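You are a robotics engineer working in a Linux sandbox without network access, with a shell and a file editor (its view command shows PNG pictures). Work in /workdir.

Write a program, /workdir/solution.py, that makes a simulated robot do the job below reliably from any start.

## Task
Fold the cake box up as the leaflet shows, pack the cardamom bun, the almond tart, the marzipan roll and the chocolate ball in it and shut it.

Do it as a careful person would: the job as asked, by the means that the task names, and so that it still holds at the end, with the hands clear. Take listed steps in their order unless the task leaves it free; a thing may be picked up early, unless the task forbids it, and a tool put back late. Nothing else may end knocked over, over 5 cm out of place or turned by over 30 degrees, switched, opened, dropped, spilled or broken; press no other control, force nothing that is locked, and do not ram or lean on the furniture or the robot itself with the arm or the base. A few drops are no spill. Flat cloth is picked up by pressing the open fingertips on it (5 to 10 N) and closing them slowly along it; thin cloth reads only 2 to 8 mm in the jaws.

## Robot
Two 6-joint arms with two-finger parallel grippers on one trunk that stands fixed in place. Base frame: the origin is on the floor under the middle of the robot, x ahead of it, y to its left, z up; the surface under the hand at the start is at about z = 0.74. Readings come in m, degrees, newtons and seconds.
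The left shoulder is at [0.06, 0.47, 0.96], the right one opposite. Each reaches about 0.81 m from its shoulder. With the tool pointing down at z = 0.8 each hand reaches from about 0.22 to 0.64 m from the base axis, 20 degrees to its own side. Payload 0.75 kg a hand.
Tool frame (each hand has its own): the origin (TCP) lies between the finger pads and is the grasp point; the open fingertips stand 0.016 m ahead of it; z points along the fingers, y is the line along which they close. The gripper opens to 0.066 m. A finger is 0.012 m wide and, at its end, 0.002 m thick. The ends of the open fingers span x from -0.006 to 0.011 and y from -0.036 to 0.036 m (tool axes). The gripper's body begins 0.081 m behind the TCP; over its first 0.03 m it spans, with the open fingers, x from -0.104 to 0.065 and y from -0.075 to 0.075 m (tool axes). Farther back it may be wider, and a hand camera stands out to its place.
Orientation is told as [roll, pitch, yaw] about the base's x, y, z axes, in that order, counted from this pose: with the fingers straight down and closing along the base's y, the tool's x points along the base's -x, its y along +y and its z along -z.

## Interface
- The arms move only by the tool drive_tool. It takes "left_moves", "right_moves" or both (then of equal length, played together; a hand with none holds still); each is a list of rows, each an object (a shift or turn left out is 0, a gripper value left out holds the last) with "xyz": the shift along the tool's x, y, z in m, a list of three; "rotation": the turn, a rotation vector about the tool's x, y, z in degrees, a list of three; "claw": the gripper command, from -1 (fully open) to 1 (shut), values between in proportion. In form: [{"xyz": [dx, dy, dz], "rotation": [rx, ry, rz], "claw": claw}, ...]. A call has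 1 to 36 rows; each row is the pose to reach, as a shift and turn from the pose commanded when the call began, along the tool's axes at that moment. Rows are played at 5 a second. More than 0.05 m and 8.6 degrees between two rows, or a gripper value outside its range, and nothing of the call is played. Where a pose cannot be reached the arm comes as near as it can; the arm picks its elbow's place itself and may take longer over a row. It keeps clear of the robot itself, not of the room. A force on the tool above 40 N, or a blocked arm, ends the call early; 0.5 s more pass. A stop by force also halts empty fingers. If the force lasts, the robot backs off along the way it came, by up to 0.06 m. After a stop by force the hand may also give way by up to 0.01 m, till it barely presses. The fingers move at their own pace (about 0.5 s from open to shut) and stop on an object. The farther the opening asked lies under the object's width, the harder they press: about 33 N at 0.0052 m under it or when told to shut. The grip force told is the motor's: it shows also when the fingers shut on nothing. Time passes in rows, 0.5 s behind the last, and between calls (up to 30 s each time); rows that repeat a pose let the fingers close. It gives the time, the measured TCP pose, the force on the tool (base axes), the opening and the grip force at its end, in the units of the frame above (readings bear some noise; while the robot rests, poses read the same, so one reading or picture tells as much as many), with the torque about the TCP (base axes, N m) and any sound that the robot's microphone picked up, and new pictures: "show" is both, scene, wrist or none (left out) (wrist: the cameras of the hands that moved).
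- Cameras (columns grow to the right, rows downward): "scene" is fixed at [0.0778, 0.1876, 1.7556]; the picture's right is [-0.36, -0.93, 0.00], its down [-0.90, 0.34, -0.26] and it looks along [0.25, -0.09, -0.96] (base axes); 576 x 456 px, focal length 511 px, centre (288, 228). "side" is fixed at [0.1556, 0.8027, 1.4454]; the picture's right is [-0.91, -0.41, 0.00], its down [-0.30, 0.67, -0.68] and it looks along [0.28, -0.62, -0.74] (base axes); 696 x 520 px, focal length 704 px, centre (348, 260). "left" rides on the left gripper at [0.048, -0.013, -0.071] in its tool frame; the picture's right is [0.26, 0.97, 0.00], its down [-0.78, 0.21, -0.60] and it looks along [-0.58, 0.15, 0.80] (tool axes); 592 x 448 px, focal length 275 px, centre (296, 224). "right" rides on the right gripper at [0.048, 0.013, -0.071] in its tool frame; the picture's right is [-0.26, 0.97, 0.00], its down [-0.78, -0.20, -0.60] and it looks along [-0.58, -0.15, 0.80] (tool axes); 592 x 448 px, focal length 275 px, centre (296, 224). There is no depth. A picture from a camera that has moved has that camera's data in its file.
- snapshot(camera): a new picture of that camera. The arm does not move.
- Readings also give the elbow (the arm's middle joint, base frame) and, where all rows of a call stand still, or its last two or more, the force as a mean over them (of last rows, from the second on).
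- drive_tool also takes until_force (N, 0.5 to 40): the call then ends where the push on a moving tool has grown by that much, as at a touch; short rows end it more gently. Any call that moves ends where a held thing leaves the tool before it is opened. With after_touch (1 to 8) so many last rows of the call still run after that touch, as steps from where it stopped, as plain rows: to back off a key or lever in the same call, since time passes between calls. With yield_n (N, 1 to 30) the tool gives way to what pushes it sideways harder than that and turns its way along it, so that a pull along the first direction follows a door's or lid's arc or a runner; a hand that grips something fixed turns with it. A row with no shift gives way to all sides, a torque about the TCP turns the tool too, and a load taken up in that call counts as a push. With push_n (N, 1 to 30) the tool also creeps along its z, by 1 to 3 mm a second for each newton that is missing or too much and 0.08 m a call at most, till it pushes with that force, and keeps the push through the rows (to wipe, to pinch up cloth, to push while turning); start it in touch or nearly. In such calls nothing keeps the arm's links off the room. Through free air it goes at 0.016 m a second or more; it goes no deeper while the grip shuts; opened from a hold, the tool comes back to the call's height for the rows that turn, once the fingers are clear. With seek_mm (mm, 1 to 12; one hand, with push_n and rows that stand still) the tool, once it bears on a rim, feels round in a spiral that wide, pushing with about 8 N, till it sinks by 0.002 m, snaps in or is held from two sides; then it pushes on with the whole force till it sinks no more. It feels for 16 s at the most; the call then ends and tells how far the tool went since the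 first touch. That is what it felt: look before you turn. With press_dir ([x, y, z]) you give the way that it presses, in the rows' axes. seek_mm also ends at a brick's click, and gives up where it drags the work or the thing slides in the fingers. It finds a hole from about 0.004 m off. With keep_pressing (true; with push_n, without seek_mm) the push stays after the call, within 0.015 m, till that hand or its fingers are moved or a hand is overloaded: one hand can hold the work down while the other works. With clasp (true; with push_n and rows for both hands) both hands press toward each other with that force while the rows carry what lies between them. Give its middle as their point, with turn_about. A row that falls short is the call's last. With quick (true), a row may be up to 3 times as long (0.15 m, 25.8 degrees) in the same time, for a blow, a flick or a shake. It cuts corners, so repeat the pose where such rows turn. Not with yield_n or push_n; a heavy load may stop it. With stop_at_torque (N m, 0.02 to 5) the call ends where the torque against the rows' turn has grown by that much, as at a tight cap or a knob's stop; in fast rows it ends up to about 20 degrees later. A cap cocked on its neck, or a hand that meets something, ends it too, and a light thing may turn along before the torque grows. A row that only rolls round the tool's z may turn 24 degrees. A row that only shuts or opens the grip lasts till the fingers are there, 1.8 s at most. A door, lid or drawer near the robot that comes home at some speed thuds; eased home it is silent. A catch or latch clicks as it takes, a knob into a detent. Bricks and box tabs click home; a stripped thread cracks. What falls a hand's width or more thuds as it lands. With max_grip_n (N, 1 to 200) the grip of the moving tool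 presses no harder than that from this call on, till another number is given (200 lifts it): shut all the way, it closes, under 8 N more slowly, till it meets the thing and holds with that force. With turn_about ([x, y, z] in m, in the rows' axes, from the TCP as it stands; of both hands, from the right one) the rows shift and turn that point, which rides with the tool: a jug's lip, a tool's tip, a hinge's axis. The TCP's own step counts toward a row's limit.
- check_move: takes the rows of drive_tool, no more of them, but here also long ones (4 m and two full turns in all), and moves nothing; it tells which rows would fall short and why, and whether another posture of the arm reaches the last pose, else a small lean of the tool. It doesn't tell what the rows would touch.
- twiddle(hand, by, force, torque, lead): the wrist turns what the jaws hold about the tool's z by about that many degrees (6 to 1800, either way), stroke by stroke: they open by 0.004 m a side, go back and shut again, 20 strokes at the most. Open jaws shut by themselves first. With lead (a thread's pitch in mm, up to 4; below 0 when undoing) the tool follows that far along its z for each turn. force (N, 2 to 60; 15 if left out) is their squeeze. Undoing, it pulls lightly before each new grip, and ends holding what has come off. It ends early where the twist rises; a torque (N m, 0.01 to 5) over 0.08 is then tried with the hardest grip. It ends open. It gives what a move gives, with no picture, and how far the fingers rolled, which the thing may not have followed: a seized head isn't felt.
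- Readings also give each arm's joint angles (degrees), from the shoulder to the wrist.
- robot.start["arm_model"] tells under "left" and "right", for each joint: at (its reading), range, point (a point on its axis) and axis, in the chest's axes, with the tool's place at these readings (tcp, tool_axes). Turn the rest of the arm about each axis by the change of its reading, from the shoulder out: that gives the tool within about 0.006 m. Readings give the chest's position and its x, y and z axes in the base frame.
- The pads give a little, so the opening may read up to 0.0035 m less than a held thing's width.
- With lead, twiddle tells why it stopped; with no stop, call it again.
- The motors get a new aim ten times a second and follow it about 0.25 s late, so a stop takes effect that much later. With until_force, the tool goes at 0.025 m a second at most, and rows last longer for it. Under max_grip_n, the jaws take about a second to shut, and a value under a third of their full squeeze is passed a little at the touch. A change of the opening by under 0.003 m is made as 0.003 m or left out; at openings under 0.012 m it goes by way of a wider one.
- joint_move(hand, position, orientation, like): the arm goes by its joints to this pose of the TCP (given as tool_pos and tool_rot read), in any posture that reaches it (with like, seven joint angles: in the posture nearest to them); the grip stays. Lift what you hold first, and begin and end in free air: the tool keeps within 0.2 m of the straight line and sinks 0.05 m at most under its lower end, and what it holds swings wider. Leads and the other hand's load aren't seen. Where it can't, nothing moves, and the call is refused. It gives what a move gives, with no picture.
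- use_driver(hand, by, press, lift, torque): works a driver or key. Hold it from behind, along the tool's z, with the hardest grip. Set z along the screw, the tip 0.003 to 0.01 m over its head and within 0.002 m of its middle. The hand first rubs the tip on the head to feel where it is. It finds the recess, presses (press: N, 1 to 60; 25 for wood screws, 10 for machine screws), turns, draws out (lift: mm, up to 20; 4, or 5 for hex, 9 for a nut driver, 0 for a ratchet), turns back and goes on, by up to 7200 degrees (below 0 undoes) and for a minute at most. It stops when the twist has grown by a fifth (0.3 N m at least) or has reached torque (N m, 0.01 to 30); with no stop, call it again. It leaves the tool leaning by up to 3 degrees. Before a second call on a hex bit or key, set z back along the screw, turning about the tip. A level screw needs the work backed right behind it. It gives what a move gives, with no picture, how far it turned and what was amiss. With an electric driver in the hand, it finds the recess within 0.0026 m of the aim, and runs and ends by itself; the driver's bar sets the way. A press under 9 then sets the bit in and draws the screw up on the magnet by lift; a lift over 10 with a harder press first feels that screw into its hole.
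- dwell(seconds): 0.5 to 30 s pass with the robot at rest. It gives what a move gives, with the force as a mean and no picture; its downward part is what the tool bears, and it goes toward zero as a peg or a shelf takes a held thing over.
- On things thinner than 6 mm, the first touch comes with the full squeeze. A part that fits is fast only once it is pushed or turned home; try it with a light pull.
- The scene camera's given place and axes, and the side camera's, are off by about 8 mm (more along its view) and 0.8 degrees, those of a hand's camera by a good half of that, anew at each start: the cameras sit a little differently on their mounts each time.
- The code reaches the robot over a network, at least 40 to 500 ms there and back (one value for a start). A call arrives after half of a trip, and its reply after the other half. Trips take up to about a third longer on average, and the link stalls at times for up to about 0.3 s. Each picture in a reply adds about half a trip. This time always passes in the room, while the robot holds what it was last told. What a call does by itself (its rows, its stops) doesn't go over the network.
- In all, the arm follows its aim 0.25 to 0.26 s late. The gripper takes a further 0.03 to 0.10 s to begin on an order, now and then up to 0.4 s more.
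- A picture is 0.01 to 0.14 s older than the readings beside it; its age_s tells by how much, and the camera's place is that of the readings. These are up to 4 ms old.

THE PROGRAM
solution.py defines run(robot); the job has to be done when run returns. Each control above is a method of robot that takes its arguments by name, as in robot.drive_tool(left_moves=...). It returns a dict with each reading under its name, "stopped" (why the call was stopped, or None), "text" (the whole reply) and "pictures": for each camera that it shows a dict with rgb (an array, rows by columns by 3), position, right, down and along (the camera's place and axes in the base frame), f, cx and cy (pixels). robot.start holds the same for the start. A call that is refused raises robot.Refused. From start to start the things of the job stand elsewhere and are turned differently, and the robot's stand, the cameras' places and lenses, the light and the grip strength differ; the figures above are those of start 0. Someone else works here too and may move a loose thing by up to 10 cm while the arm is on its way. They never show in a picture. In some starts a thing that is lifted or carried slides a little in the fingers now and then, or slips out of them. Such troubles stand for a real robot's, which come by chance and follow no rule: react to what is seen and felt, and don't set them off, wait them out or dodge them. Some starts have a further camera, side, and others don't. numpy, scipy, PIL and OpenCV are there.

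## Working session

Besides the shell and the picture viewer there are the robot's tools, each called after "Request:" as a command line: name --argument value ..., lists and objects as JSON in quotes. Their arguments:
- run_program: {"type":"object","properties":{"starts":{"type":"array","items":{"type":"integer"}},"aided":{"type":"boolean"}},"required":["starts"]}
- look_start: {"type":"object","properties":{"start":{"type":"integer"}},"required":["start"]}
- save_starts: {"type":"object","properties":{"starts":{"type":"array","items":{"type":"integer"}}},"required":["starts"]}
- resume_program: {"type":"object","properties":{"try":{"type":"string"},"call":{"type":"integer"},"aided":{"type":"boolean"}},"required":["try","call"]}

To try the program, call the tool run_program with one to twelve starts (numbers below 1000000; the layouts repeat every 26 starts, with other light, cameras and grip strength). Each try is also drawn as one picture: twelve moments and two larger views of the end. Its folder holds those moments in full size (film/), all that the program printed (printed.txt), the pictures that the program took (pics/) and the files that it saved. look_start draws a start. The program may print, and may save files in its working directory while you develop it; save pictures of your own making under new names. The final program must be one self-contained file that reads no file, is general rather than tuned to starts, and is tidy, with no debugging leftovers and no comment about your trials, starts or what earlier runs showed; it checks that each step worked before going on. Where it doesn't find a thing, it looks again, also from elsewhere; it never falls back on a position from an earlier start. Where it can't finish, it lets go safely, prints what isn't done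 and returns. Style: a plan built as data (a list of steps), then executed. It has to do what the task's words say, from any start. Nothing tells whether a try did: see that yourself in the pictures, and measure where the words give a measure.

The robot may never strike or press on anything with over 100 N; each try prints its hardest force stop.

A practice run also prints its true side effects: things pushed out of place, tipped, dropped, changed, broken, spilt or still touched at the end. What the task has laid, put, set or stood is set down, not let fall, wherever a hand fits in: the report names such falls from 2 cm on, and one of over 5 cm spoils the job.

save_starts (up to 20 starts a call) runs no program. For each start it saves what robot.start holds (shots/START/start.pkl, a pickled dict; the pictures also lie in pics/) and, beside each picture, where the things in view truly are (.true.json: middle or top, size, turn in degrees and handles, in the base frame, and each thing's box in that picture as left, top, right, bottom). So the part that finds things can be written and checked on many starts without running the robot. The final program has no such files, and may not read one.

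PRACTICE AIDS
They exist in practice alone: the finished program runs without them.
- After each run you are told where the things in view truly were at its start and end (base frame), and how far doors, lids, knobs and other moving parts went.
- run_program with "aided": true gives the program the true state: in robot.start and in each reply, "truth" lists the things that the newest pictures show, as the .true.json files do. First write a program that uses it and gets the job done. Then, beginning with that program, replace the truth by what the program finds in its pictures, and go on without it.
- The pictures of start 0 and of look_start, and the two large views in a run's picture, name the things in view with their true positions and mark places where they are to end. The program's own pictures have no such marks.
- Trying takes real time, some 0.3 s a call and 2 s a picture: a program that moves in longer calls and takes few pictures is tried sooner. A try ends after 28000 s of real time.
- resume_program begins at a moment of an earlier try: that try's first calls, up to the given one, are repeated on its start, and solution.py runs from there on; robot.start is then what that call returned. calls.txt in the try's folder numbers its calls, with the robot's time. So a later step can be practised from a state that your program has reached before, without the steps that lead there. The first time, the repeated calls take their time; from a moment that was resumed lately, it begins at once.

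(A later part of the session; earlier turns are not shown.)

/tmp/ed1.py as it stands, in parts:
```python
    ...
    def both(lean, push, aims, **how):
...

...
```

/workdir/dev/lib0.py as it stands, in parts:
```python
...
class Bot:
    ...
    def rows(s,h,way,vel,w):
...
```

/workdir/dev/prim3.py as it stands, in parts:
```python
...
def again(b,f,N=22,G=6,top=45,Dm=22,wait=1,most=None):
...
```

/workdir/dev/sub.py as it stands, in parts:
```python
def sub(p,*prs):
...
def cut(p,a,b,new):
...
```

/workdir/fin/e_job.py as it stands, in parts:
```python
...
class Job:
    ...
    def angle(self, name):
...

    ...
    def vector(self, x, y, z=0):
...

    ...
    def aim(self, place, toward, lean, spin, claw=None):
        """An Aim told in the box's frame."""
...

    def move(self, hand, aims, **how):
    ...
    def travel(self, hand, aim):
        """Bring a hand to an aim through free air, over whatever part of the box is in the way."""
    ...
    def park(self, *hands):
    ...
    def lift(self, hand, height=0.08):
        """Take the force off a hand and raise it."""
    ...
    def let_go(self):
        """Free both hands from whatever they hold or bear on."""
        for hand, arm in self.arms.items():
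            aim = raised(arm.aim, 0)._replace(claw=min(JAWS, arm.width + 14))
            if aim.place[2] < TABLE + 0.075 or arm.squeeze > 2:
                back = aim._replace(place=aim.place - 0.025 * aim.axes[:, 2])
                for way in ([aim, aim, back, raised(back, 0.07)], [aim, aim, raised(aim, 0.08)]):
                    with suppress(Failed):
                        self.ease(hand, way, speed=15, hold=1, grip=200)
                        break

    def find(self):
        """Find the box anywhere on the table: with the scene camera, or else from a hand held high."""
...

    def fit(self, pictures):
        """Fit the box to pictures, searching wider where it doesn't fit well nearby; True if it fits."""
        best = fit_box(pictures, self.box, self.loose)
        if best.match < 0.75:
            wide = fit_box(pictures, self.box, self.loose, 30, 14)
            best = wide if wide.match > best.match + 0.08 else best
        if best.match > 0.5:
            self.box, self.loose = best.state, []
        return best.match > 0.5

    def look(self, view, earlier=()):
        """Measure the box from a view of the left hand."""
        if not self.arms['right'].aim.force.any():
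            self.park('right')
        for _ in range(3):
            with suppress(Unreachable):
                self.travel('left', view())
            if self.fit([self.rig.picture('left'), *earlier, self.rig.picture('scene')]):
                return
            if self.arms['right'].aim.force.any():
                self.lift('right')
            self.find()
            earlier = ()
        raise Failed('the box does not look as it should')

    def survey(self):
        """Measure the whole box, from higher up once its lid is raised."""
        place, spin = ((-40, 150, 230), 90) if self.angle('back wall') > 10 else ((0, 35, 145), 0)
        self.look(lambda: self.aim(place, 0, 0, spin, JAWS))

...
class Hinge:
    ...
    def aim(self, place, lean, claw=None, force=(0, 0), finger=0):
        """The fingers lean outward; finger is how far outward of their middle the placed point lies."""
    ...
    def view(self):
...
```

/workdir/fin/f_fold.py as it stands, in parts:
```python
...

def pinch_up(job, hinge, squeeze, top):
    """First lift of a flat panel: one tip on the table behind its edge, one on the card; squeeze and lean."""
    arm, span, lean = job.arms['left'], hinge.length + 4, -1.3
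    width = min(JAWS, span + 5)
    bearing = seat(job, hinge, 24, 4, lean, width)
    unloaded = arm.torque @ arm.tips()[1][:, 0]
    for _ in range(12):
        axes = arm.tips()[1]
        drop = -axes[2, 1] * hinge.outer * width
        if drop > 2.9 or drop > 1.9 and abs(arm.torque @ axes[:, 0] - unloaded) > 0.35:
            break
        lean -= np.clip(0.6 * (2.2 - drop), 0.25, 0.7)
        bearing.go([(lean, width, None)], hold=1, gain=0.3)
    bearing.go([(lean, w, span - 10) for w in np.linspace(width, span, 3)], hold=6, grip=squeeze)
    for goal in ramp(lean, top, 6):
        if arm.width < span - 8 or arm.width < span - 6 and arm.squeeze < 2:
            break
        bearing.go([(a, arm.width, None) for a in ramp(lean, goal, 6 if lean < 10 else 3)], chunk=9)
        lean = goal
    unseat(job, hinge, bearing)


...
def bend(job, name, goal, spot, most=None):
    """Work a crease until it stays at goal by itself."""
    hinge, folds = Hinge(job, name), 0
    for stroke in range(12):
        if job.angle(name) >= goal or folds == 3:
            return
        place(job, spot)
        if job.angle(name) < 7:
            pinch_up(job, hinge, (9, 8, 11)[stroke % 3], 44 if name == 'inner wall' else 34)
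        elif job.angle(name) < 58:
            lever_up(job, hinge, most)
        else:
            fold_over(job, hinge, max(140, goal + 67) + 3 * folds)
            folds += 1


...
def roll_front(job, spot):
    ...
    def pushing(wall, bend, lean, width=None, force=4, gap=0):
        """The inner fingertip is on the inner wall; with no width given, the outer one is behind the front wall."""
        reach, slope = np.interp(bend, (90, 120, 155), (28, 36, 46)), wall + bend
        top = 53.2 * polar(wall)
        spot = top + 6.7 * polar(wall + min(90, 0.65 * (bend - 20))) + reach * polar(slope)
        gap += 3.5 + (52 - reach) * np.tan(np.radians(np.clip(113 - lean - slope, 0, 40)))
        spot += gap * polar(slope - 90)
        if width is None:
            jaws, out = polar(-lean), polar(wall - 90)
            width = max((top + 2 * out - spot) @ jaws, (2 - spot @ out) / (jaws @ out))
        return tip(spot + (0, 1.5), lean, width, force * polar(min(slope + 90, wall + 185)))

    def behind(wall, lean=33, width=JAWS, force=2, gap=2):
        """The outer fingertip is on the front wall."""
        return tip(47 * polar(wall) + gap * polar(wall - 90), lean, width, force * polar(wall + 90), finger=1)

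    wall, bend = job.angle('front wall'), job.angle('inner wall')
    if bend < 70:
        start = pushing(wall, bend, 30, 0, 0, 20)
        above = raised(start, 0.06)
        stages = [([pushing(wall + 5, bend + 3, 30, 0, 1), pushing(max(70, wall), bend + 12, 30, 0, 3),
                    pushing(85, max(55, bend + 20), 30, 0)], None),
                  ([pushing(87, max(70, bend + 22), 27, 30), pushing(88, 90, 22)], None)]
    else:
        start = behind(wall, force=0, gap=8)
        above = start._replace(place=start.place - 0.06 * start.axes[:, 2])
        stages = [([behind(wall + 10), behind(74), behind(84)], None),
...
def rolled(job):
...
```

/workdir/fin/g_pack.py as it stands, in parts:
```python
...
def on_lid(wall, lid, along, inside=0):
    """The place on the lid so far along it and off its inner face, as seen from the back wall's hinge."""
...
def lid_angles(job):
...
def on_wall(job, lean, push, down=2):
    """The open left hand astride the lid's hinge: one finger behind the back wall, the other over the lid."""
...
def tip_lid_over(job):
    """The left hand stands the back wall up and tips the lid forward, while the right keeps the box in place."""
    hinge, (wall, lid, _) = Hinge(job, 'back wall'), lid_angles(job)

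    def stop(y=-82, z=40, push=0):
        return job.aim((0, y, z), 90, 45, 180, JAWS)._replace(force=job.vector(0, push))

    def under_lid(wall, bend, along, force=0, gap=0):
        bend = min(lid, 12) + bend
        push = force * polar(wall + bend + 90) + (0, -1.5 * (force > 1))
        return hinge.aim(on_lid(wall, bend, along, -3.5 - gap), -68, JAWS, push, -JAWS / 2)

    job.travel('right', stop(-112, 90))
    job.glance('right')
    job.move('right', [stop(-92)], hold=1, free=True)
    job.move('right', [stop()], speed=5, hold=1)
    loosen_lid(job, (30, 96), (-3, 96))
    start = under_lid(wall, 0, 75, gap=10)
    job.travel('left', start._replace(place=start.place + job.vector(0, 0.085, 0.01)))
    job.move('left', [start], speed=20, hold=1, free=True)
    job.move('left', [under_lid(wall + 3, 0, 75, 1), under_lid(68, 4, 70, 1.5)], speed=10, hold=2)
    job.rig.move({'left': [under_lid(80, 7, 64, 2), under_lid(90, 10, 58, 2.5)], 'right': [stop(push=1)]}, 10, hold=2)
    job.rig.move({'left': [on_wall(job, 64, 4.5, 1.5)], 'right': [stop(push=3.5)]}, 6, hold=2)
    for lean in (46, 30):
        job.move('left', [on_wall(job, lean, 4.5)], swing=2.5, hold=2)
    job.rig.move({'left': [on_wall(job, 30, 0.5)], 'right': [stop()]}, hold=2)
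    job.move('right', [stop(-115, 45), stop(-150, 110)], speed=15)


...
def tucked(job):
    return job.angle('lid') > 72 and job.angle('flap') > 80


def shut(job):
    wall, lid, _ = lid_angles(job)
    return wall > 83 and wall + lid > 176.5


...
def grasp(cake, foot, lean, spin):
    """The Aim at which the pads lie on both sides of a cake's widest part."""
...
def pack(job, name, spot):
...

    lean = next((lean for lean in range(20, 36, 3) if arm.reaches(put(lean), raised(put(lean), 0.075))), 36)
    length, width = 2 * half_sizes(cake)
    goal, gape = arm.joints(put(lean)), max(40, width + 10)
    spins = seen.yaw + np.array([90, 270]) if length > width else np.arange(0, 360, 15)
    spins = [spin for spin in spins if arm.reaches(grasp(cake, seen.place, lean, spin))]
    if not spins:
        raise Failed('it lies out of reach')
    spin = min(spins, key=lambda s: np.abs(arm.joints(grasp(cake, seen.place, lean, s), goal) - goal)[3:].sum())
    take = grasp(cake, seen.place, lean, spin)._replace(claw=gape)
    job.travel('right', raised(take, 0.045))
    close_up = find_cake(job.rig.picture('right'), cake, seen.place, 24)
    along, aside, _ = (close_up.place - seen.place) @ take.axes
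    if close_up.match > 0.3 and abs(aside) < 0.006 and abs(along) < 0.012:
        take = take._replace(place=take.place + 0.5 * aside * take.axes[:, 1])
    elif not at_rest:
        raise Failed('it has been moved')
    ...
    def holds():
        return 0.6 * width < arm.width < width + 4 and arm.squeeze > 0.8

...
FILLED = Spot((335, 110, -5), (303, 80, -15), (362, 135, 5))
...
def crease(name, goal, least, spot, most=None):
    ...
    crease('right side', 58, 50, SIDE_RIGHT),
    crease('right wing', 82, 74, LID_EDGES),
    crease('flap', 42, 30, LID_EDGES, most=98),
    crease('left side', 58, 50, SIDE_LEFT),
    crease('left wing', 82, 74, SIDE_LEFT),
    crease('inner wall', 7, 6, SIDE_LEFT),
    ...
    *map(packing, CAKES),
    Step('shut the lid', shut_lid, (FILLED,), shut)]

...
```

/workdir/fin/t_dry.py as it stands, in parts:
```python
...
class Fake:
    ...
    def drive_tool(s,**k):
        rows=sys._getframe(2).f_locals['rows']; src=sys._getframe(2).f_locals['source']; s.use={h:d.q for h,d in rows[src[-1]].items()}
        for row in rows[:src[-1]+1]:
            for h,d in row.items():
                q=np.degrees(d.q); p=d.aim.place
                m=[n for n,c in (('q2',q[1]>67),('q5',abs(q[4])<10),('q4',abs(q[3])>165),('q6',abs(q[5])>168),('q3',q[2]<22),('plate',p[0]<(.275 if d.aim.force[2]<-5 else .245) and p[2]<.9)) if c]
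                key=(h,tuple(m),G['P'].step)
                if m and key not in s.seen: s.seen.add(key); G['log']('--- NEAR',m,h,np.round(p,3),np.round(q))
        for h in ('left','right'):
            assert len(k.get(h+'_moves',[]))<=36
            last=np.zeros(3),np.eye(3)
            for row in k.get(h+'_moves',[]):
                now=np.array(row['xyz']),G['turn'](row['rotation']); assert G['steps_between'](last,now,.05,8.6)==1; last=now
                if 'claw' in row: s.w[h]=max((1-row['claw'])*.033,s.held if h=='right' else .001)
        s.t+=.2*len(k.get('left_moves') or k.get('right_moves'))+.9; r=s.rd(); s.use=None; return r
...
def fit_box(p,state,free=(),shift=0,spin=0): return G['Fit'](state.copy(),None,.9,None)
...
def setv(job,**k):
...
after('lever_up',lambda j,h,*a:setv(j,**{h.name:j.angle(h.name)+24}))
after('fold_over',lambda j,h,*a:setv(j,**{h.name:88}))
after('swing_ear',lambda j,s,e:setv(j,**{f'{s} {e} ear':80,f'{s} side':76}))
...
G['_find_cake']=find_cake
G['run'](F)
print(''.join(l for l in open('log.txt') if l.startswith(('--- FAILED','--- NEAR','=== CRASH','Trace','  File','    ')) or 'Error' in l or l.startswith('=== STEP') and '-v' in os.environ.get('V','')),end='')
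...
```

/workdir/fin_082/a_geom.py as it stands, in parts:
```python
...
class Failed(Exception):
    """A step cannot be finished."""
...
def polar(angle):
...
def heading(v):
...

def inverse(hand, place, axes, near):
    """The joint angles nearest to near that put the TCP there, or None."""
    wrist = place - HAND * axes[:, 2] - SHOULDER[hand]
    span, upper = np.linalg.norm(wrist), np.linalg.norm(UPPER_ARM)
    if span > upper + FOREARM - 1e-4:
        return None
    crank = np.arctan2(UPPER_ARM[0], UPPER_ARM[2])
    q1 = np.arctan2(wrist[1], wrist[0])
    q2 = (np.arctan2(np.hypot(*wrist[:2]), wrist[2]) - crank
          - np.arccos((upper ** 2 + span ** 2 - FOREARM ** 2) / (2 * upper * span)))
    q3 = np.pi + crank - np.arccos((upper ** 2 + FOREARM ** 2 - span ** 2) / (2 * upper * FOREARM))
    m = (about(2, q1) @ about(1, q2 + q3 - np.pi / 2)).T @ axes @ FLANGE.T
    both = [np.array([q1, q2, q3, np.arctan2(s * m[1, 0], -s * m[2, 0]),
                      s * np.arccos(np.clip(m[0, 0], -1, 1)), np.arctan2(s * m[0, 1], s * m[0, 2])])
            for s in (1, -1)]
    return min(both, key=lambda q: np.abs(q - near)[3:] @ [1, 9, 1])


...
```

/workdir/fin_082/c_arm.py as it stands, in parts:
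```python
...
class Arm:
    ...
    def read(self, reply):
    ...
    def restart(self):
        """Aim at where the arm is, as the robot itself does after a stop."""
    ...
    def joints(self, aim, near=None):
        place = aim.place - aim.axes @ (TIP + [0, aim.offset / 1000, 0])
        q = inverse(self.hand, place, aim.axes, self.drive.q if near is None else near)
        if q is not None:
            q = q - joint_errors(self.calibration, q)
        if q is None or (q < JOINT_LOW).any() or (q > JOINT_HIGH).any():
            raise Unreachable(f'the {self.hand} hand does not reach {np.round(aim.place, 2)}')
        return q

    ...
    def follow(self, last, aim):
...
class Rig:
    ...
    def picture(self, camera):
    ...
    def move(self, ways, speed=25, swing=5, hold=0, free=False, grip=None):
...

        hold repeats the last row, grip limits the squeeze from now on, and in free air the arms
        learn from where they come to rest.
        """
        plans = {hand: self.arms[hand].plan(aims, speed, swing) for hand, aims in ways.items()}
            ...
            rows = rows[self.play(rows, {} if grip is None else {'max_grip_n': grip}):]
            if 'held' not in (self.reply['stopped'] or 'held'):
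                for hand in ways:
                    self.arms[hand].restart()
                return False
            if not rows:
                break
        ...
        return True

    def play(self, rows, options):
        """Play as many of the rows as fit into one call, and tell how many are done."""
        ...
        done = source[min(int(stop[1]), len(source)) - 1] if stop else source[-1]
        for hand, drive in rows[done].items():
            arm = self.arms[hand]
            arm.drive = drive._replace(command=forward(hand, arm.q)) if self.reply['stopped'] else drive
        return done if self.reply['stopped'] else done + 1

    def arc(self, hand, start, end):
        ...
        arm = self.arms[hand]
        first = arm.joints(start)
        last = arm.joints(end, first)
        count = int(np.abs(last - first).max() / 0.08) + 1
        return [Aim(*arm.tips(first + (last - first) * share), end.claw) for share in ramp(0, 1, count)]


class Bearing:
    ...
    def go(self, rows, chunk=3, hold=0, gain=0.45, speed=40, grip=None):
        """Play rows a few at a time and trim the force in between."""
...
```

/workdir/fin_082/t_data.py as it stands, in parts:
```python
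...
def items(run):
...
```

```bash
cd /workdir && cp -r fin fin_083 && cat dev/sub.py && python3 - <<'E'
exec(open('/workdir/dev/sub.py').read())
sub('a_geom','''def inverse(hand, place, axes, near):
    """The joint angles nearest to near that put the TCP there, or None."""''','''def inverse(hand, place, axes, near=None):
    """The joint angles that put the TCP there, or None: those nearest to near, else with the forearm least rolled."""''',
 'return min(both, key=lambda q: np.abs(q - near)[3:] @ [1, 9, 1])','return min(both, key=lambda q: abs(q[3]) if near is None else np.abs(q - near)[3:] @ [1, 9, 1])')
sub('c_arm','q = inverse(self.hand, place, aim.axes, self.drive.q if near is None else near)','q = inverse(self.hand, place, aim.axes, near)',
'''        first = arm.joints(start)
        last = arm.joints(end, first)
''','''        first, last = arm.joints(start, arm.drive.q), arm.joints(end)
''',
'''            if 'held' not in (self.reply['stopped'] or 'held'):
                for hand in ways:
                    self.arms[hand].restart()
                return False
''','''            stopped = self.reply['stopped']
            for hand, arm in self.arms.items():
                if stopped and hand not in ways and arm.aim.force.any():
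                    self.play([{hand: arm.follow(arm.drive, arm.aim)}] * 3, {})
            if stopped and 'held' not in stopped:
                for hand in ways:
                    self.arms[hand].restart()
                return False
''',
'''        learn from where they come to rest.
''','''        learn from where they come to rest. A stop slackens both arms, so a holding hand bears on again.
''',
'''        for hand, drive in rows[done].items():
            arm = self.arms[hand]
''','''        for hand, arm in self.arms.items():
            drive = rows[done].get(hand, arm.drive)
''')
cut('e_job','    def fit(self, pictures):','    def survey(self):','''    def fit(self, pictures):
        """Fit the box to pictures, searching wider where it doesn't fit well nearby."""
        near = fit_box(pictures, self.box, self.loose)
        wide = fit_box(pictures, self.box, self.loose, 30, 14) if near.match < 0.75 else near
        return wide if wide.match > near.match + 0.08 else near

    def look(self, view, earlier=()):
        """Measure the box from a view of the left hand; where it fits poorly, find it anew and look again."""
        if not self.arms['right'].aim.force.any():
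            self.park('right')
        fits = []
        for enough in (0.66, 0.5, 0.5):
            with suppress(Unreachable):
                self.travel('left', view())
            fits.append(self.fit([self.rig.picture('left'), *earlier, self.rig.picture('scene')]))
            best, earlier = max(fits, key=lambda fit: fit.match), ()
            if best.match > enough:
                self.box, self.loose = best.state, []
                return
            if self.arms['right'].aim.force.any():
                self.lift('right')
            with suppress(Failed):
                self.find()
        raise Failed('the box does not look as it should')

''')
sub('f_fold','def pinch_up(job, hinge, squeeze, top):','def pinch_up(job, hinge, squeeze, top, pull=0):',
'''    bearing.go([(lean, w, span - 10) for w''','''    bearing.pull = job.vector(*-pull * polar(hinge.outward))
    bearing.go([(lean, w, span - 10) for w''',
'''        lean = goal
    unseat''','''        lean = goal
    bearing.pull = np.zeros(3)
    unseat''',
'for stroke in range(12):','for stroke in range(16):',
"44 if name == 'inner wall' else 34)","41 - 0.6 * job.angle(name) if name == 'inner wall' else 34)",
"reach, slope = np.interp(bend, (90, 120, 155), (28, 36, 46)), wall + bend","reach, slope = np.interp(bend, (95, 120, 155), (near, near + 12, 46)), wall + bend",
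'''    wall, bend = job.angle('front wall'), job.angle('inner wall')
    if bend < 70:''','''    wall, bend = job.angle('front wall'), job.angle('inner wall')
    near = 21 if bend < 70 else 13
    if bend < 70:''',
'''        """The inner fingertip is on the inner wall; with no width given, the outer one is behind the front wall."""''',
'''        """The inner fingertip is on the inner wall; with no width given, the outer one is behind the front wall.

        It pushes near the ridge at first, or else the weaker of the two creases there takes the whole bend.
        """''')
sub('g_pack','''    return job.angle('lid') > 72 and job.angle('flap') > 80
''','''    """Whether the flap hangs more steeply than it could outside the front wall."""
    wall, lid, flap = lid_angles(job)
    steepest = heading(on_lid(wall, lid, 143) - (-154.3, 56)) + 180
    return wall + lid > 161 and wall + lid + flap > steepest + 8
''','''def shut(job):
    wall, lid, _ = lid_angles(job)
    return wall > 83 and wall + lid > 176.5
''','''def shut(job, level=178.5):
    wall, lid, _ = lid_angles(job)
    return wall > 83 and wall + lid > level
''',"(FILLED,), shut)]","(FILLED,), shut, partial(shut, level=175))]",
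"return 0.6 * width < arm.width < width + 4 and arm.squeeze > 0.8","return 0.6 * width < arm.width < width + 4",
"arm.joints(grasp(cake, seen.place, lean, s), goal)","arm.joints(grasp(cake, seen.place, lean, s))",
"crease('right wing', 82, 74,","crease('right wing', 87, 80,","crease('left wing', 82, 74,","crease('left wing', 87, 80,","crease('flap', 42, 30,","crease('flap', 53, 40,")
E
grep -n "joints(" fin/[a-g]_*.py
```

```text
def sub(p,*prs):
    p='/workdir/fin/'+p+'.py'; s=open(p).read()
    for a,b in zip(prs[::2],prs[1::2]):
        assert s.count(a)==1,(p,a,s.count(a)); s=s.replace(a,b)
    open(p,'w').write(s)
def cut(p,a,b,new):
    p='/workdir/fin/'+p+'.py'; s=open(p).read(); i=s.index(a); j=s.index(b,i) if b else len(s); open(p,'w').write(s[:i]+new+s[j:])
fin/c_arm.py:75:    def joints(self, aim, near=None):
fin/c_arm.py:86:            return all(abs(self.joints(aim)[4]) > 0.2 for aim in aims)
fin/c_arm.py:102:        q = self.joints(aim, last.q)
fin/c_arm.py:194:        first, last = arm.joints(start, arm.drive.q), arm.joints(end)
fin/f_fold.py:129:            return np.abs(np.unwrap([job.arms['left'].joints(pose(row, flip))[5] for row in rows])).max()
fin/g_pack.py:278:    goal, gape = arm.joints(put(lean)), max(40, width + 10)
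fin/g_pack.py:283:    spin = min(spins, key=lambda s: np.abs(arm.joints(grasp(cake, seen.place, lean, s)) - goal)[3:].sum())
```

```bash
cd /workdir && python3 - <<'E'
exec(open('/workdir/dev/sub.py').read())
cut('g_pack',"    job.move('left', [under_lid(wall + 3, 0, 75, 1)","    job.move('right', [stop(-115, 45)",'''    for way, push, speed in (([under_lid(wall + 3, 0, 75, 1), under_lid(68, 4, 70, 1.5)], 0, 10),
                             ([under_lid(80, 7, 64, 2), under_lid(90, 10, 58, 2.5)], 1, 10),
                             ([on_wall(job, 64, 4.5, 1.5)], 3.5, 6), ([on_wall(job, 46, 4.5)], 3.5, 25),
                             ([on_wall(job, 30, 4.5)], 3.5, 25), ([on_wall(job, 30, 0.5)], 0, 25)):
        if not job.rig.move({'left': way, 'right': [stop(push=push)]}, speed, 2.5 if speed > 10 else 5, hold=2):
            raise Failed('the lid sticks')
''')
sub('g_pack',"crease('right wing', 87, 80,","crease('right wing', 88, 80,","crease('left wing', 87, 80,","crease('left wing', 88, 80,")
s=open('/workdir/fin/t_dry.py').read().replace("abs(q[3])>165","abs(q[3])>85").replace("setv(j,**{h.name:88}))","setv(j,**{h.name:89}))"); open('/workdir/fin/t_dry.py','w').write(s)
E
for a in "380 160 2" "300 100 -20 .36 -.3 10" "420 220 20 .48 -.15 100" "380 160 2 .39 -.3 60"; do python3 fin/t_dry.py $a 2>&1 | cut -c1-170 | tail -14; done
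```

```text
The box is folded, packed and shut.
--- NEAR ['q4'] left [0.464 0.163 0.744] [-51.  41. 106.  87.  35. -39.]
--- NEAR ['q4'] left [0.452 0.363 0.744] [-21.  25. 128.  87.  10. -17.]
--- NEAR ['q4'] left [0.413 0.22  0.744] [-47.  30. 122.  95.  30. -45.]
--- NEAR ['q6'] right [ 0.297 -0.052  0.779] [  51.   30.  109.   51.   29. -169.]
--- NEAR ['q2'] right [0.361 0.142 0.754] [65. 67. 36. -5. 51. 11.]
--- NEAR ['q2'] right [0.291 0.156 0.764] [ 63.  68.  35.  24.  59. -56.]
--- NEAR ['q4'] right [0.326 0.012 0.797] [  53.   34.  104.   86.   22. -110.]
--- NEAR ['q4'] left [0.344 0.212 0.857] [ -9.  30. 129. -85.  68.  68.]
dry 1694 s 1379 calls /tmp/tmpvyniioik
The box is folded, packed and shut.
--- NEAR ['q4'] left [0.454 0.183 0.744] [-50.  38. 111.  87.  32. -40.]
--- NEAR ['q5'] left [0.442 0.383 0.744] [-17.  24. 128.  50.  10.  23.]
--- NEAR ['q5', 'q4'] left [0.442 0.383 0.744] [-18.  24. 132. 101.   9. -30.]
--- NEAR ['q4'] left [0.442 0.383 0.744] [-19.  24. 133. 120.  12. -49.]
--- NEAR ['q4'] left [0.413 0.22  0.744] [-47.  30. 122.  95.  30. -45.]
--- NEAR ['q6'] right [ 0.297 -0.052  0.779] [  51.   30.  109.   51.   29. -169.]
--- NEAR ['q2'] right [0.361 0.142 0.754] [65. 67. 36. -5. 51. 11.]
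--- NEAR ['q2'] right [0.291 0.156 0.764] [ 63.  68.  35.  24.  59. -56.]
--- NEAR ['q4'] right [0.326 0.012 0.797] [  53.   34.  104.   86.   22. -110.]
--- NEAR ['q4'] left [0.344 0.212 0.857] [ -9.  30. 129. -85.  68.  68.]
dry 1763 s 1427 calls /tmp/tmpl4cwhorj
The box is folded, packed and shut.
--- FAILED 22 Unreachable the right hand does not reach [0.41 0.08 0.85] joints<arc<travel<cal<run
--- NEAR ['q2'] right [0.475 0.07  0.753] [45. 68. 39. 33. 51.  9.]
--- NEAR ['q4'] left [0.454 0.183 0.744] [-50.  38. 111.  87.  32. -40.]
--- NEAR ['q5'] left [0.442 0.383 0.744] [-17.  24. 128.  50.  10.  23.]
--- NEAR ['q5', 'q4'] left [0.442 0.383 0.744] [-18.  24. 132. 101.   9. -30.]
--- NEAR ['q4'] left [0.442 0.383 0.744] [-19.  24. 133. 120.  12. -49.]
--- NEAR ['q4'] left [0.413 0.22  0.744] [-47.  30. 122.  95.  30. -45.]
--- NEAR ['q6'] right [ 0.297 -0.052  0.779] [  51.   30.  109.   51.   29. -169.]
--- NEAR ['q2'] right [0.361 0.142 0.754] [65. 67. 36. -5. 51. 11.]
--- NEAR ['q2'] right [0.291 0.156 0.764] [ 63.  68.  35.  24.  59. -56.]
--- NEAR ['q4'] right [0.326 0.012 0.797] [  53.   34.  104.   86.   22. -110.]
--- NEAR ['q4'] left [0.344 0.212 0.857] [ -9.  30. 129. -85.  68.  68.]
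dry 1744 s 1421 calls /tmp/tmp5sm4lhid
The box is folded, packed and shut.
--- NEAR ['q4'] left [0.464 0.163 0.744] [-51.  41. 106.  87.  35. -39.]
--- NEAR ['q4'] left [0.452 0.363 0.744] [-21.  25. 128.  87.  10. -17.]
--- NEAR ['q4'] left [0.413 0.22  0.744] [-47.  30. 122.  95.  30. -45.]
--- NEAR ['q6'] right [ 0.297 -0.052  0.779] [  51.   30.  109.   51.   29. -169.]
--- NEAR ['q2'] right [0.361 0.142 0.754] [65. 67. 36. -5. 51. 11.]
--- NEAR ['q2'] right [0.291 0.156 0.764] [ 63.  68.  35.  24.  59. -56.]
--- NEAR ['q4'] right [0.326 0.012 0.797] [  53.   34.  104.   86.   22. -110.]
--- NEAR ['q4'] left [0.344 0.212 0.857] [ -9.  30. 129. -85.  68.  68.]
dry 1698 s 1379 calls /tmp/tmpdrnmomep
```

```bash
cd /workdir && python3 - <<'E'
exec(open('/workdir/dev/sub.py').read())
sub('a_geom','''    return min(both, key=lambda q: abs(q[3]) if near is None else np.abs(q - near)[3:] @ [1, 9, 1])''','''    if near is None:
        return both[int(abs(both[0][3]) > np.radians(125))]
    return min(both, key=lambda q: np.abs(q - near)[3:] @ [1, 9, 1])''','those nearest to near, else with the forearm least rolled.','those nearest to near, else with the wrist not flipped.')
s=open('/workdir/fin/t_dry.py').read().replace("abs(q[3])>85","abs(q[3])>130").replace("G['run'](F)","""_arc=G['Rig'].arc
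def arc(s,hand,a,b):
    arm=s.arms[hand]; f=arm.joints(a,arm.drive.q); new=arm.joints(b)
    try: old=arm.joints(b,f)
    except G['Failed']: old=new*0
    if np.abs(old-new).max()>.1 or abs(new[3])>1.5: G['log']('--- NEAR branch',G['P'].step,hand,np.degrees(f).round(),np.degrees(old).round(),np.degrees(new).round())
    return _arc(s,hand,a,b)
G['Rig'].arc=arc
G['run'](F)"""); open('/workdir/fin/t_dry.py','w').write(s)
E
for a in "380 160 2" "300 100 -20 .36 -.3 10" "420 220 20 .48 -.15 100" "380 160 2 .39 -.3 60"  "380 160 2 .33 -.3 160" "380 160 2 .42 -.29 130"; do python3 fin/t_dry.py $a 2>&1 | cut -c1-170 | grep -v "NEAR \[" ; done
```

```text
The box is folded, packed and shut.
dry 1694 s 1379 calls /tmp/tmpwhjl7786
The box is folded, packed and shut.
dry 1763 s 1427 calls /tmp/tmp_5t74loq
The box is folded, packed and shut.
--- FAILED 22 Unreachable the right hand does not reach [0.41 0.08 0.85] joints<arc<travel<cal<run
dry 1744 s 1421 calls /tmp/tmpzb1rrf97
The box is folded, packed and shut.
dry 1698 s 1379 calls /tmp/tmp8_itm2vf
The box is folded, packed and shut.
dry 1712 s 1379 calls /tmp/tmp10a_cyqq
The box is folded, packed and shut.
dry 1697 s 1377 calls /tmp/tmprrg5b6jw
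```

```bash
cd /workdir && ls && cat mk3.sh && cat dev/x5.py && cat fin/hook.py && wc -l fin/*.py
```

```text
__pycache__
dev
dry2.py
fin
fin_082
fin_083
geo.py
lg.sh
lg2.sh
lg3.sh
lgs.sh
lid.sh
mk.sh
mk2.sh
mk3.sh
pics
rect.py
runs
shots
solution.py
start0
v
# ./mk3.sh            -> clean solution.py
# ./mk3.sh 'CODE'     -> with the dev hook; CODE sets RESUME, FIRST, LAST, ...
cd /workdir; cat fin/[a-g]_*.py > solution.py
if [ -n "$1" ]; then cat fin/hook.py >> solution.py; echo "$1" >> solution.py; fi
python3 -m py_compile solution.py
COUNT=[0]; CL=[0]
def seed(): return int(abs(P.start['left_tool_pos'][0])*1e4)
_pinch=pinch_up
def pinch_up(job,hinge,squeeze,top):
    COUNT[0]+=1; flip=hinge.name in ('right side','right wing') and (COUNT[0]+seed())%2; before=P.state()[SLOT[hinge.name]]; pose=r0(job.box[:3])
    _pinch(job,Hinge(job,hinge.name,spin=180) if flip else hinge,squeeze,top)
    log('PIN',short(hinge.name),'S' if flip else '-',squeeze,f'{before:.1f}=>{P.state()[SLOT[hinge.name]]:.1f}',pose)
_clinch=clinch
def clinch(job):
    CL[0]+=1
    if CL[0]>1 or seed()%5: return _clinch(job)
    log('--- SKIP clinch'); aim=raised(job.arms['right'].aim,0)
    job.ease('right',[aim._replace(claw=w) for w in (14,22,22,22,40,66,66)]+[raised(aim,0.1)],hold=1,grip=200)
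_lr=lid_rise
def lid_rise(job):
    r=_lr(job); log('  RISE %.1f'%r); return r
UNTIL=3400


# ================================================================ dev hook (logging, checkpoints)
import pickle, sys, time, traceback, os
RESUME, FIRST, LAST, SETUP, UNTIL = None, None, 99, None, 1e9
LOG = open('log.txt', 'w')
np.set_printoptions(suppress=True, linewidth=250, precision=3)
def log(*a): print(*a, file=LOG, flush=True)
def r0(v): return ' '.join('%.0f' % x for x in np.ravel(v))
def r1(v): return ' '.join('%.1f' % x for x in np.ravel(v))
def tname(n): return 'cake box ' + {'flap': 'lid flap', 'right wing': 'right lid wing', 'left wing': 'left lid wing'}.get(n, n)
def short(n): return ''.join(w[0] for w in n.split())
class Halt(BaseException): pass
class Proxy:
    def __init__(s, robot):
        s.r, s.n, s.start, s.truth, s.fresh, s.t, s.pose, s.step = robot, 0, robot.start, {}, {}, 0, None, 0
        s.note(robot.start)
    def note(s, r):
        s.t = r.get('time_s', s.t)
        if r.get('truth') and r.get('pictures'):
            s.fresh = {t['name']: t for t in r['truth']}; s.truth.update(s.fresh); s.frame()
    def __getattr__(s, name):
        f = getattr(s.r, name)
        def g(**k):
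            r = f(**k); s.n += 1; s.note(r)
            if name == 'check_move' and 'short' in r['text']: log('SHORT', r['text'][:300].replace('\n', '|'))
            if name == 'drive_tool':
                extra = [l for l in r['text'].split('\n') if not l.startswith(('left', 'right', 'time_s', 'chest', 'stops so far', 'stopped in row')) or 'short' in l]
                if extra: log('TEXT', s.n, extra)
                if r['stopped']: log('STOP', s.n, r['stopped'][:70])
            return r
        return g
    def ang(s, n): return s.truth.get('cake box ' + n, {'now': 0})['now']
    def frame(s):
        T = s.fresh; flat = lambda *ns: all(abs(s.ang(n)) < 2.5 for n in ns); A = []; P = []; D = []
        K = {'right side': (91.4, 0, -90), 'left side': (-91.4, 0, 90), 'front wall': (0, -76.5, 180), 'back wall': (0, 76.6, 0)}
        if flat('front wall'): K['wall top'] = (0, -129.7, 180)
        if flat('back wall'): K['lid'] = (0, 130, 0)
        if flat('back wall', 'lid'): K.update({'right lid wing': (86.3, 201.5, -90), 'left lid wing': (-86.3, 201.5, 90), 'lid flap': (0, 273, 0)})
        if 'cake box' in T: A.append(0); P.append(complex(*T['cake box']['centre'][:2])); D.append(np.exp(1j * np.radians(T['cake box']['yaw'])))
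        for k, (x, y, a) in K.items():
            t = T.get('cake box ' + k)
            if t: A.append(complex(x, y) / 1000); P.append(complex(*t['pivot'][:2])); D.append(complex(*t['axis'][:2]) * np.exp(-1j * np.radians(a)))
        if A:
            A = np.array(A); P = np.array(P); r = ((P - P.mean()) * np.conj(A - A.mean())).sum() + np.mean(D) * .015; r /= abs(r); c = P.mean() - r * A.mean()
            s.pose = [1000 * c.real, 1000 * c.imag, np.degrees(np.angle(r))]
    def state(s):
        return np.r_[s.pose, [sum(s.truth.get(tname(k), {'now': 0})['now'] for k in [n] + ['wall top'] * (n == 'inner wall')) for n in CREASES]]
P = None; JOB = None
def callers(n=3):
    f, out = sys._getframe(2), []
    while f and len(out) < n:
        if f.f_code.co_name not in ('move', 'g', 'go', '_move', 'wrapped', '_look', 'carry_out', '_carry_out', '<listcomp>'): out.append(f.f_code.co_name)
        f = f.f_back
    return '<'.join(out)
def report(job, tag):
    est = job.box; T = P.state() if P.pose is not None else est; d = est - T
    ang = ' '.join(f'{short(n)}{T[SLOT[n]]:.0f}' + (f'({d[SLOT[n]]:+.0f})' if abs(d[SLOT[n]]) > 2.5 else '') for n in CREASES if abs(T[SLOT[n]]) > 1.5 or abs(d[SLOT[n]]) > 2.5)
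    tilt = P.truth.get('cake box', {}).get('tilt')
    log(tag, P.n, f't{P.t:.0f}', r0(T[:3]), 'd', r1(d[:3]), ang, f'TILT{tilt}' if tilt else '')
def save(job):
    arms = {h: dict(a.__dict__, drive=(tuple(a.drive.aim), *a.drive[1:])) for h, a in job.arms.items()}
    rest = {k: v for k, v in job.__dict__.items() if k not in ('rig', 'arms', 'room')}
    pickle.dump(dict(arms=arms, job=rest, room=None if job.room is None else np.int8(np.clip(job.room, -100, 100)), n=P.n, truth=P.truth, pose=P.pose, step=P.step,
                     rig=dict(clicks=job.rig.clicks, scene_pose=job.rig.scene_pose, gains=job.rig.gains)), open(f'{P.n}.ck', 'wb'))
def load(job, f):
    d = pickle.load(open(f'/workdir/runs/{f}.ck', 'rb'))
    for h, v in d['arms'].items():
        job.arms[h].__dict__.update(v, drive=Drive(Aim(*v['drive'][0]), *v['drive'][1:]))
    job.__dict__.update(d['job']); job.rig.__dict__.update(d['rig']); job.room = None if d['room'] is None else np.float32(d['room'])
    P.n, P.truth, P.pose, P.step = d['n'], d['truth'], d['pose'], d['step']
_rigmove = Rig.move
def _move(self, ways, *a, **k):
    ok = _rigmove(self, ways, *a, **k)
    for h in ways:
        arm = self.arms[h]; p, R = arm.tips(); aim = arm.drive.aim; B = turn([0, 0, JOB.box[2]]); want = aim.place - aim.axes[:, 1] * aim.offset / 1000
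        log(' ', P.n, callers(2), h[0], P.t, '[' + r1(JOB.local(arm.finger(np.sign(aim.offset)))) + '] e', r1(1000 * (p - want) @ B), '/', r1(turn_of(R @ aim.axes.T) @ B),
            'ff', r0(aim.force @ B), 'F', r0(arm.force @ B), 'b %.0f' % arm.borne(), 'w %.1f %.1f' % (arm.width, arm.squeeze))
    if any(n in callers(3) for n in PEEK):
        P.snapshot(camera='right'); P.snapshot(camera='scene'); log('  PEEK', *[f"{k}={P.ang(k)}" for k in PEEKAT], 'tilt', P.truth.get('cake box', {}).get('tilt'), r0(P.pose))
    return ok
PEEK, PEEKAT = (), ('front wall', 'wall top', 'inner wall', 'back wall', 'lid', 'lid flap')
Rig.move = _move
_fit_box = fit_box
def fit_box(pictures, state, free=(), shift=10, spin=5):
    t = time.process_time(); f = _fit_box(pictures, state, free, shift, spin)
    log('  FIT', P.n, [p.camera[0] for p in pictures], shift, 'match %.2f' % f.match, r1(f.state[:3] - state[:3]), 'cpu %.1f' % (time.process_time() - t)); return f
_joblook, _glance, _find = Job.look, Job.glance, Job.find
def _look(self, *a, **k):
    _joblook(self, *a, **k); report(self, '--- ' + callers(2)); save(self)
    if P.t > UNTIL: raise Halt
Job.look = _look
def wrapped(self, hand): _glance(self, hand); report(self, 'GLANCE ' + hand[0])
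Job.glance = wrapped
def wrapped(self): _find(self); report(self, '--- find')
Job.find = wrapped
_fit_arms = fit_arms
def fit_arms(*a):
    out = _fit_arms(*a); log('CAL count', out[2], 'of', len(a[0]), {h: r1(np.degrees(x[6:12])) for h, x in out[0].items()}); return out
_find_cake = find_cake
def find_cake(picture, cake, near, reach):
    s = _find_cake(picture, cake, near, reach); name = next(n for n, c in CAKES.items() if c is cake); t = P.truth.get(name)
    log('CAKE', P.n, name.split()[1], picture.camera, reach, 'match %.2f' % s.match, r0(1000 * s.place[:2]), s.yaw,
        *(['err', r1(1000 * (s.place[:2] - t['centre'][:2])), t.get('yaw'), 'local', r0(JOB.local(np.array(t['centre']))), 'tilt', t.get('tilt')] if t else [])); return s
_init = Failed.__init__
def wrapped(self, *a):
    _init(self, *a); c = callers(5)
    if not any(x in c for x in ('reaches', 'wrist_turn')): log('--- FAILED', P.n, type(self).__name__, *a, c)
Failed.__init__ = wrapped
_carry = carry_out
def carry_out(job, step):
    P.step = PLAN.index(step); log('=== STEP', P.step, step.what, P.n, f't{P.t:.0f}')
    if P.step > LAST: raise Halt
    out = _carry(job, step); report(job, f'=== end {out}'); P.step += 1; save(job); return out
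_run, _jobinit = run, Job.__init__
def wrapped(self, robot):
    global JOB
    _jobinit(self, robot) if not RESUME else _resume(self, robot); JOB = self
    if SETUP: SETUP(self)
def _resume(job, robot):
    robot.start = dict(robot.start, pictures={}); _jobinit(job, robot); load(job, RESUME)
Job.__init__ = wrapped
def run(robot):
    global P, PLAN, carry_out
    P = Proxy(robot); inner = carry_out
    if 'CONFIG' in globals(): globals().update(CONFIG(robot.start['time_s']))
    def carry_out(job, step):
        first = FIRST if FIRST is not None else START[0] if START else (START.append(P.step) or P.step)
        return None if PLAN.index(step) < first else inner(job, step)
    START = []
    try: _run(P)
    except Halt: log('=== HALT', P.n, P.t)
    except Exception: log('=== CRASH', traceback.format_exc()); print(traceback.format_exc()[-600:])
   155 fin/a_geom.py
   376 fin/b_box.py
   228 fin/c_arm.py
   205 fin/d_find.py
   311 fin/e_job.py
   324 fin/f_fold.py
   418 fin/g_pack.py
   134 fin/hook.py
    10 fin/t_cakes0.py
    14 fin/t_cakes1.py
    14 fin/t_cakes2.py
    15 fin/t_cakes3.py
    16 fin/t_cal.py
    10 fin/t_col.py
    45 fin/t_data.py
    86 fin/t_dry.py
    11 fin/t_find.py
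    22 fin/t_fit.py
    12 fin/t_lay.py
  2406 total
```

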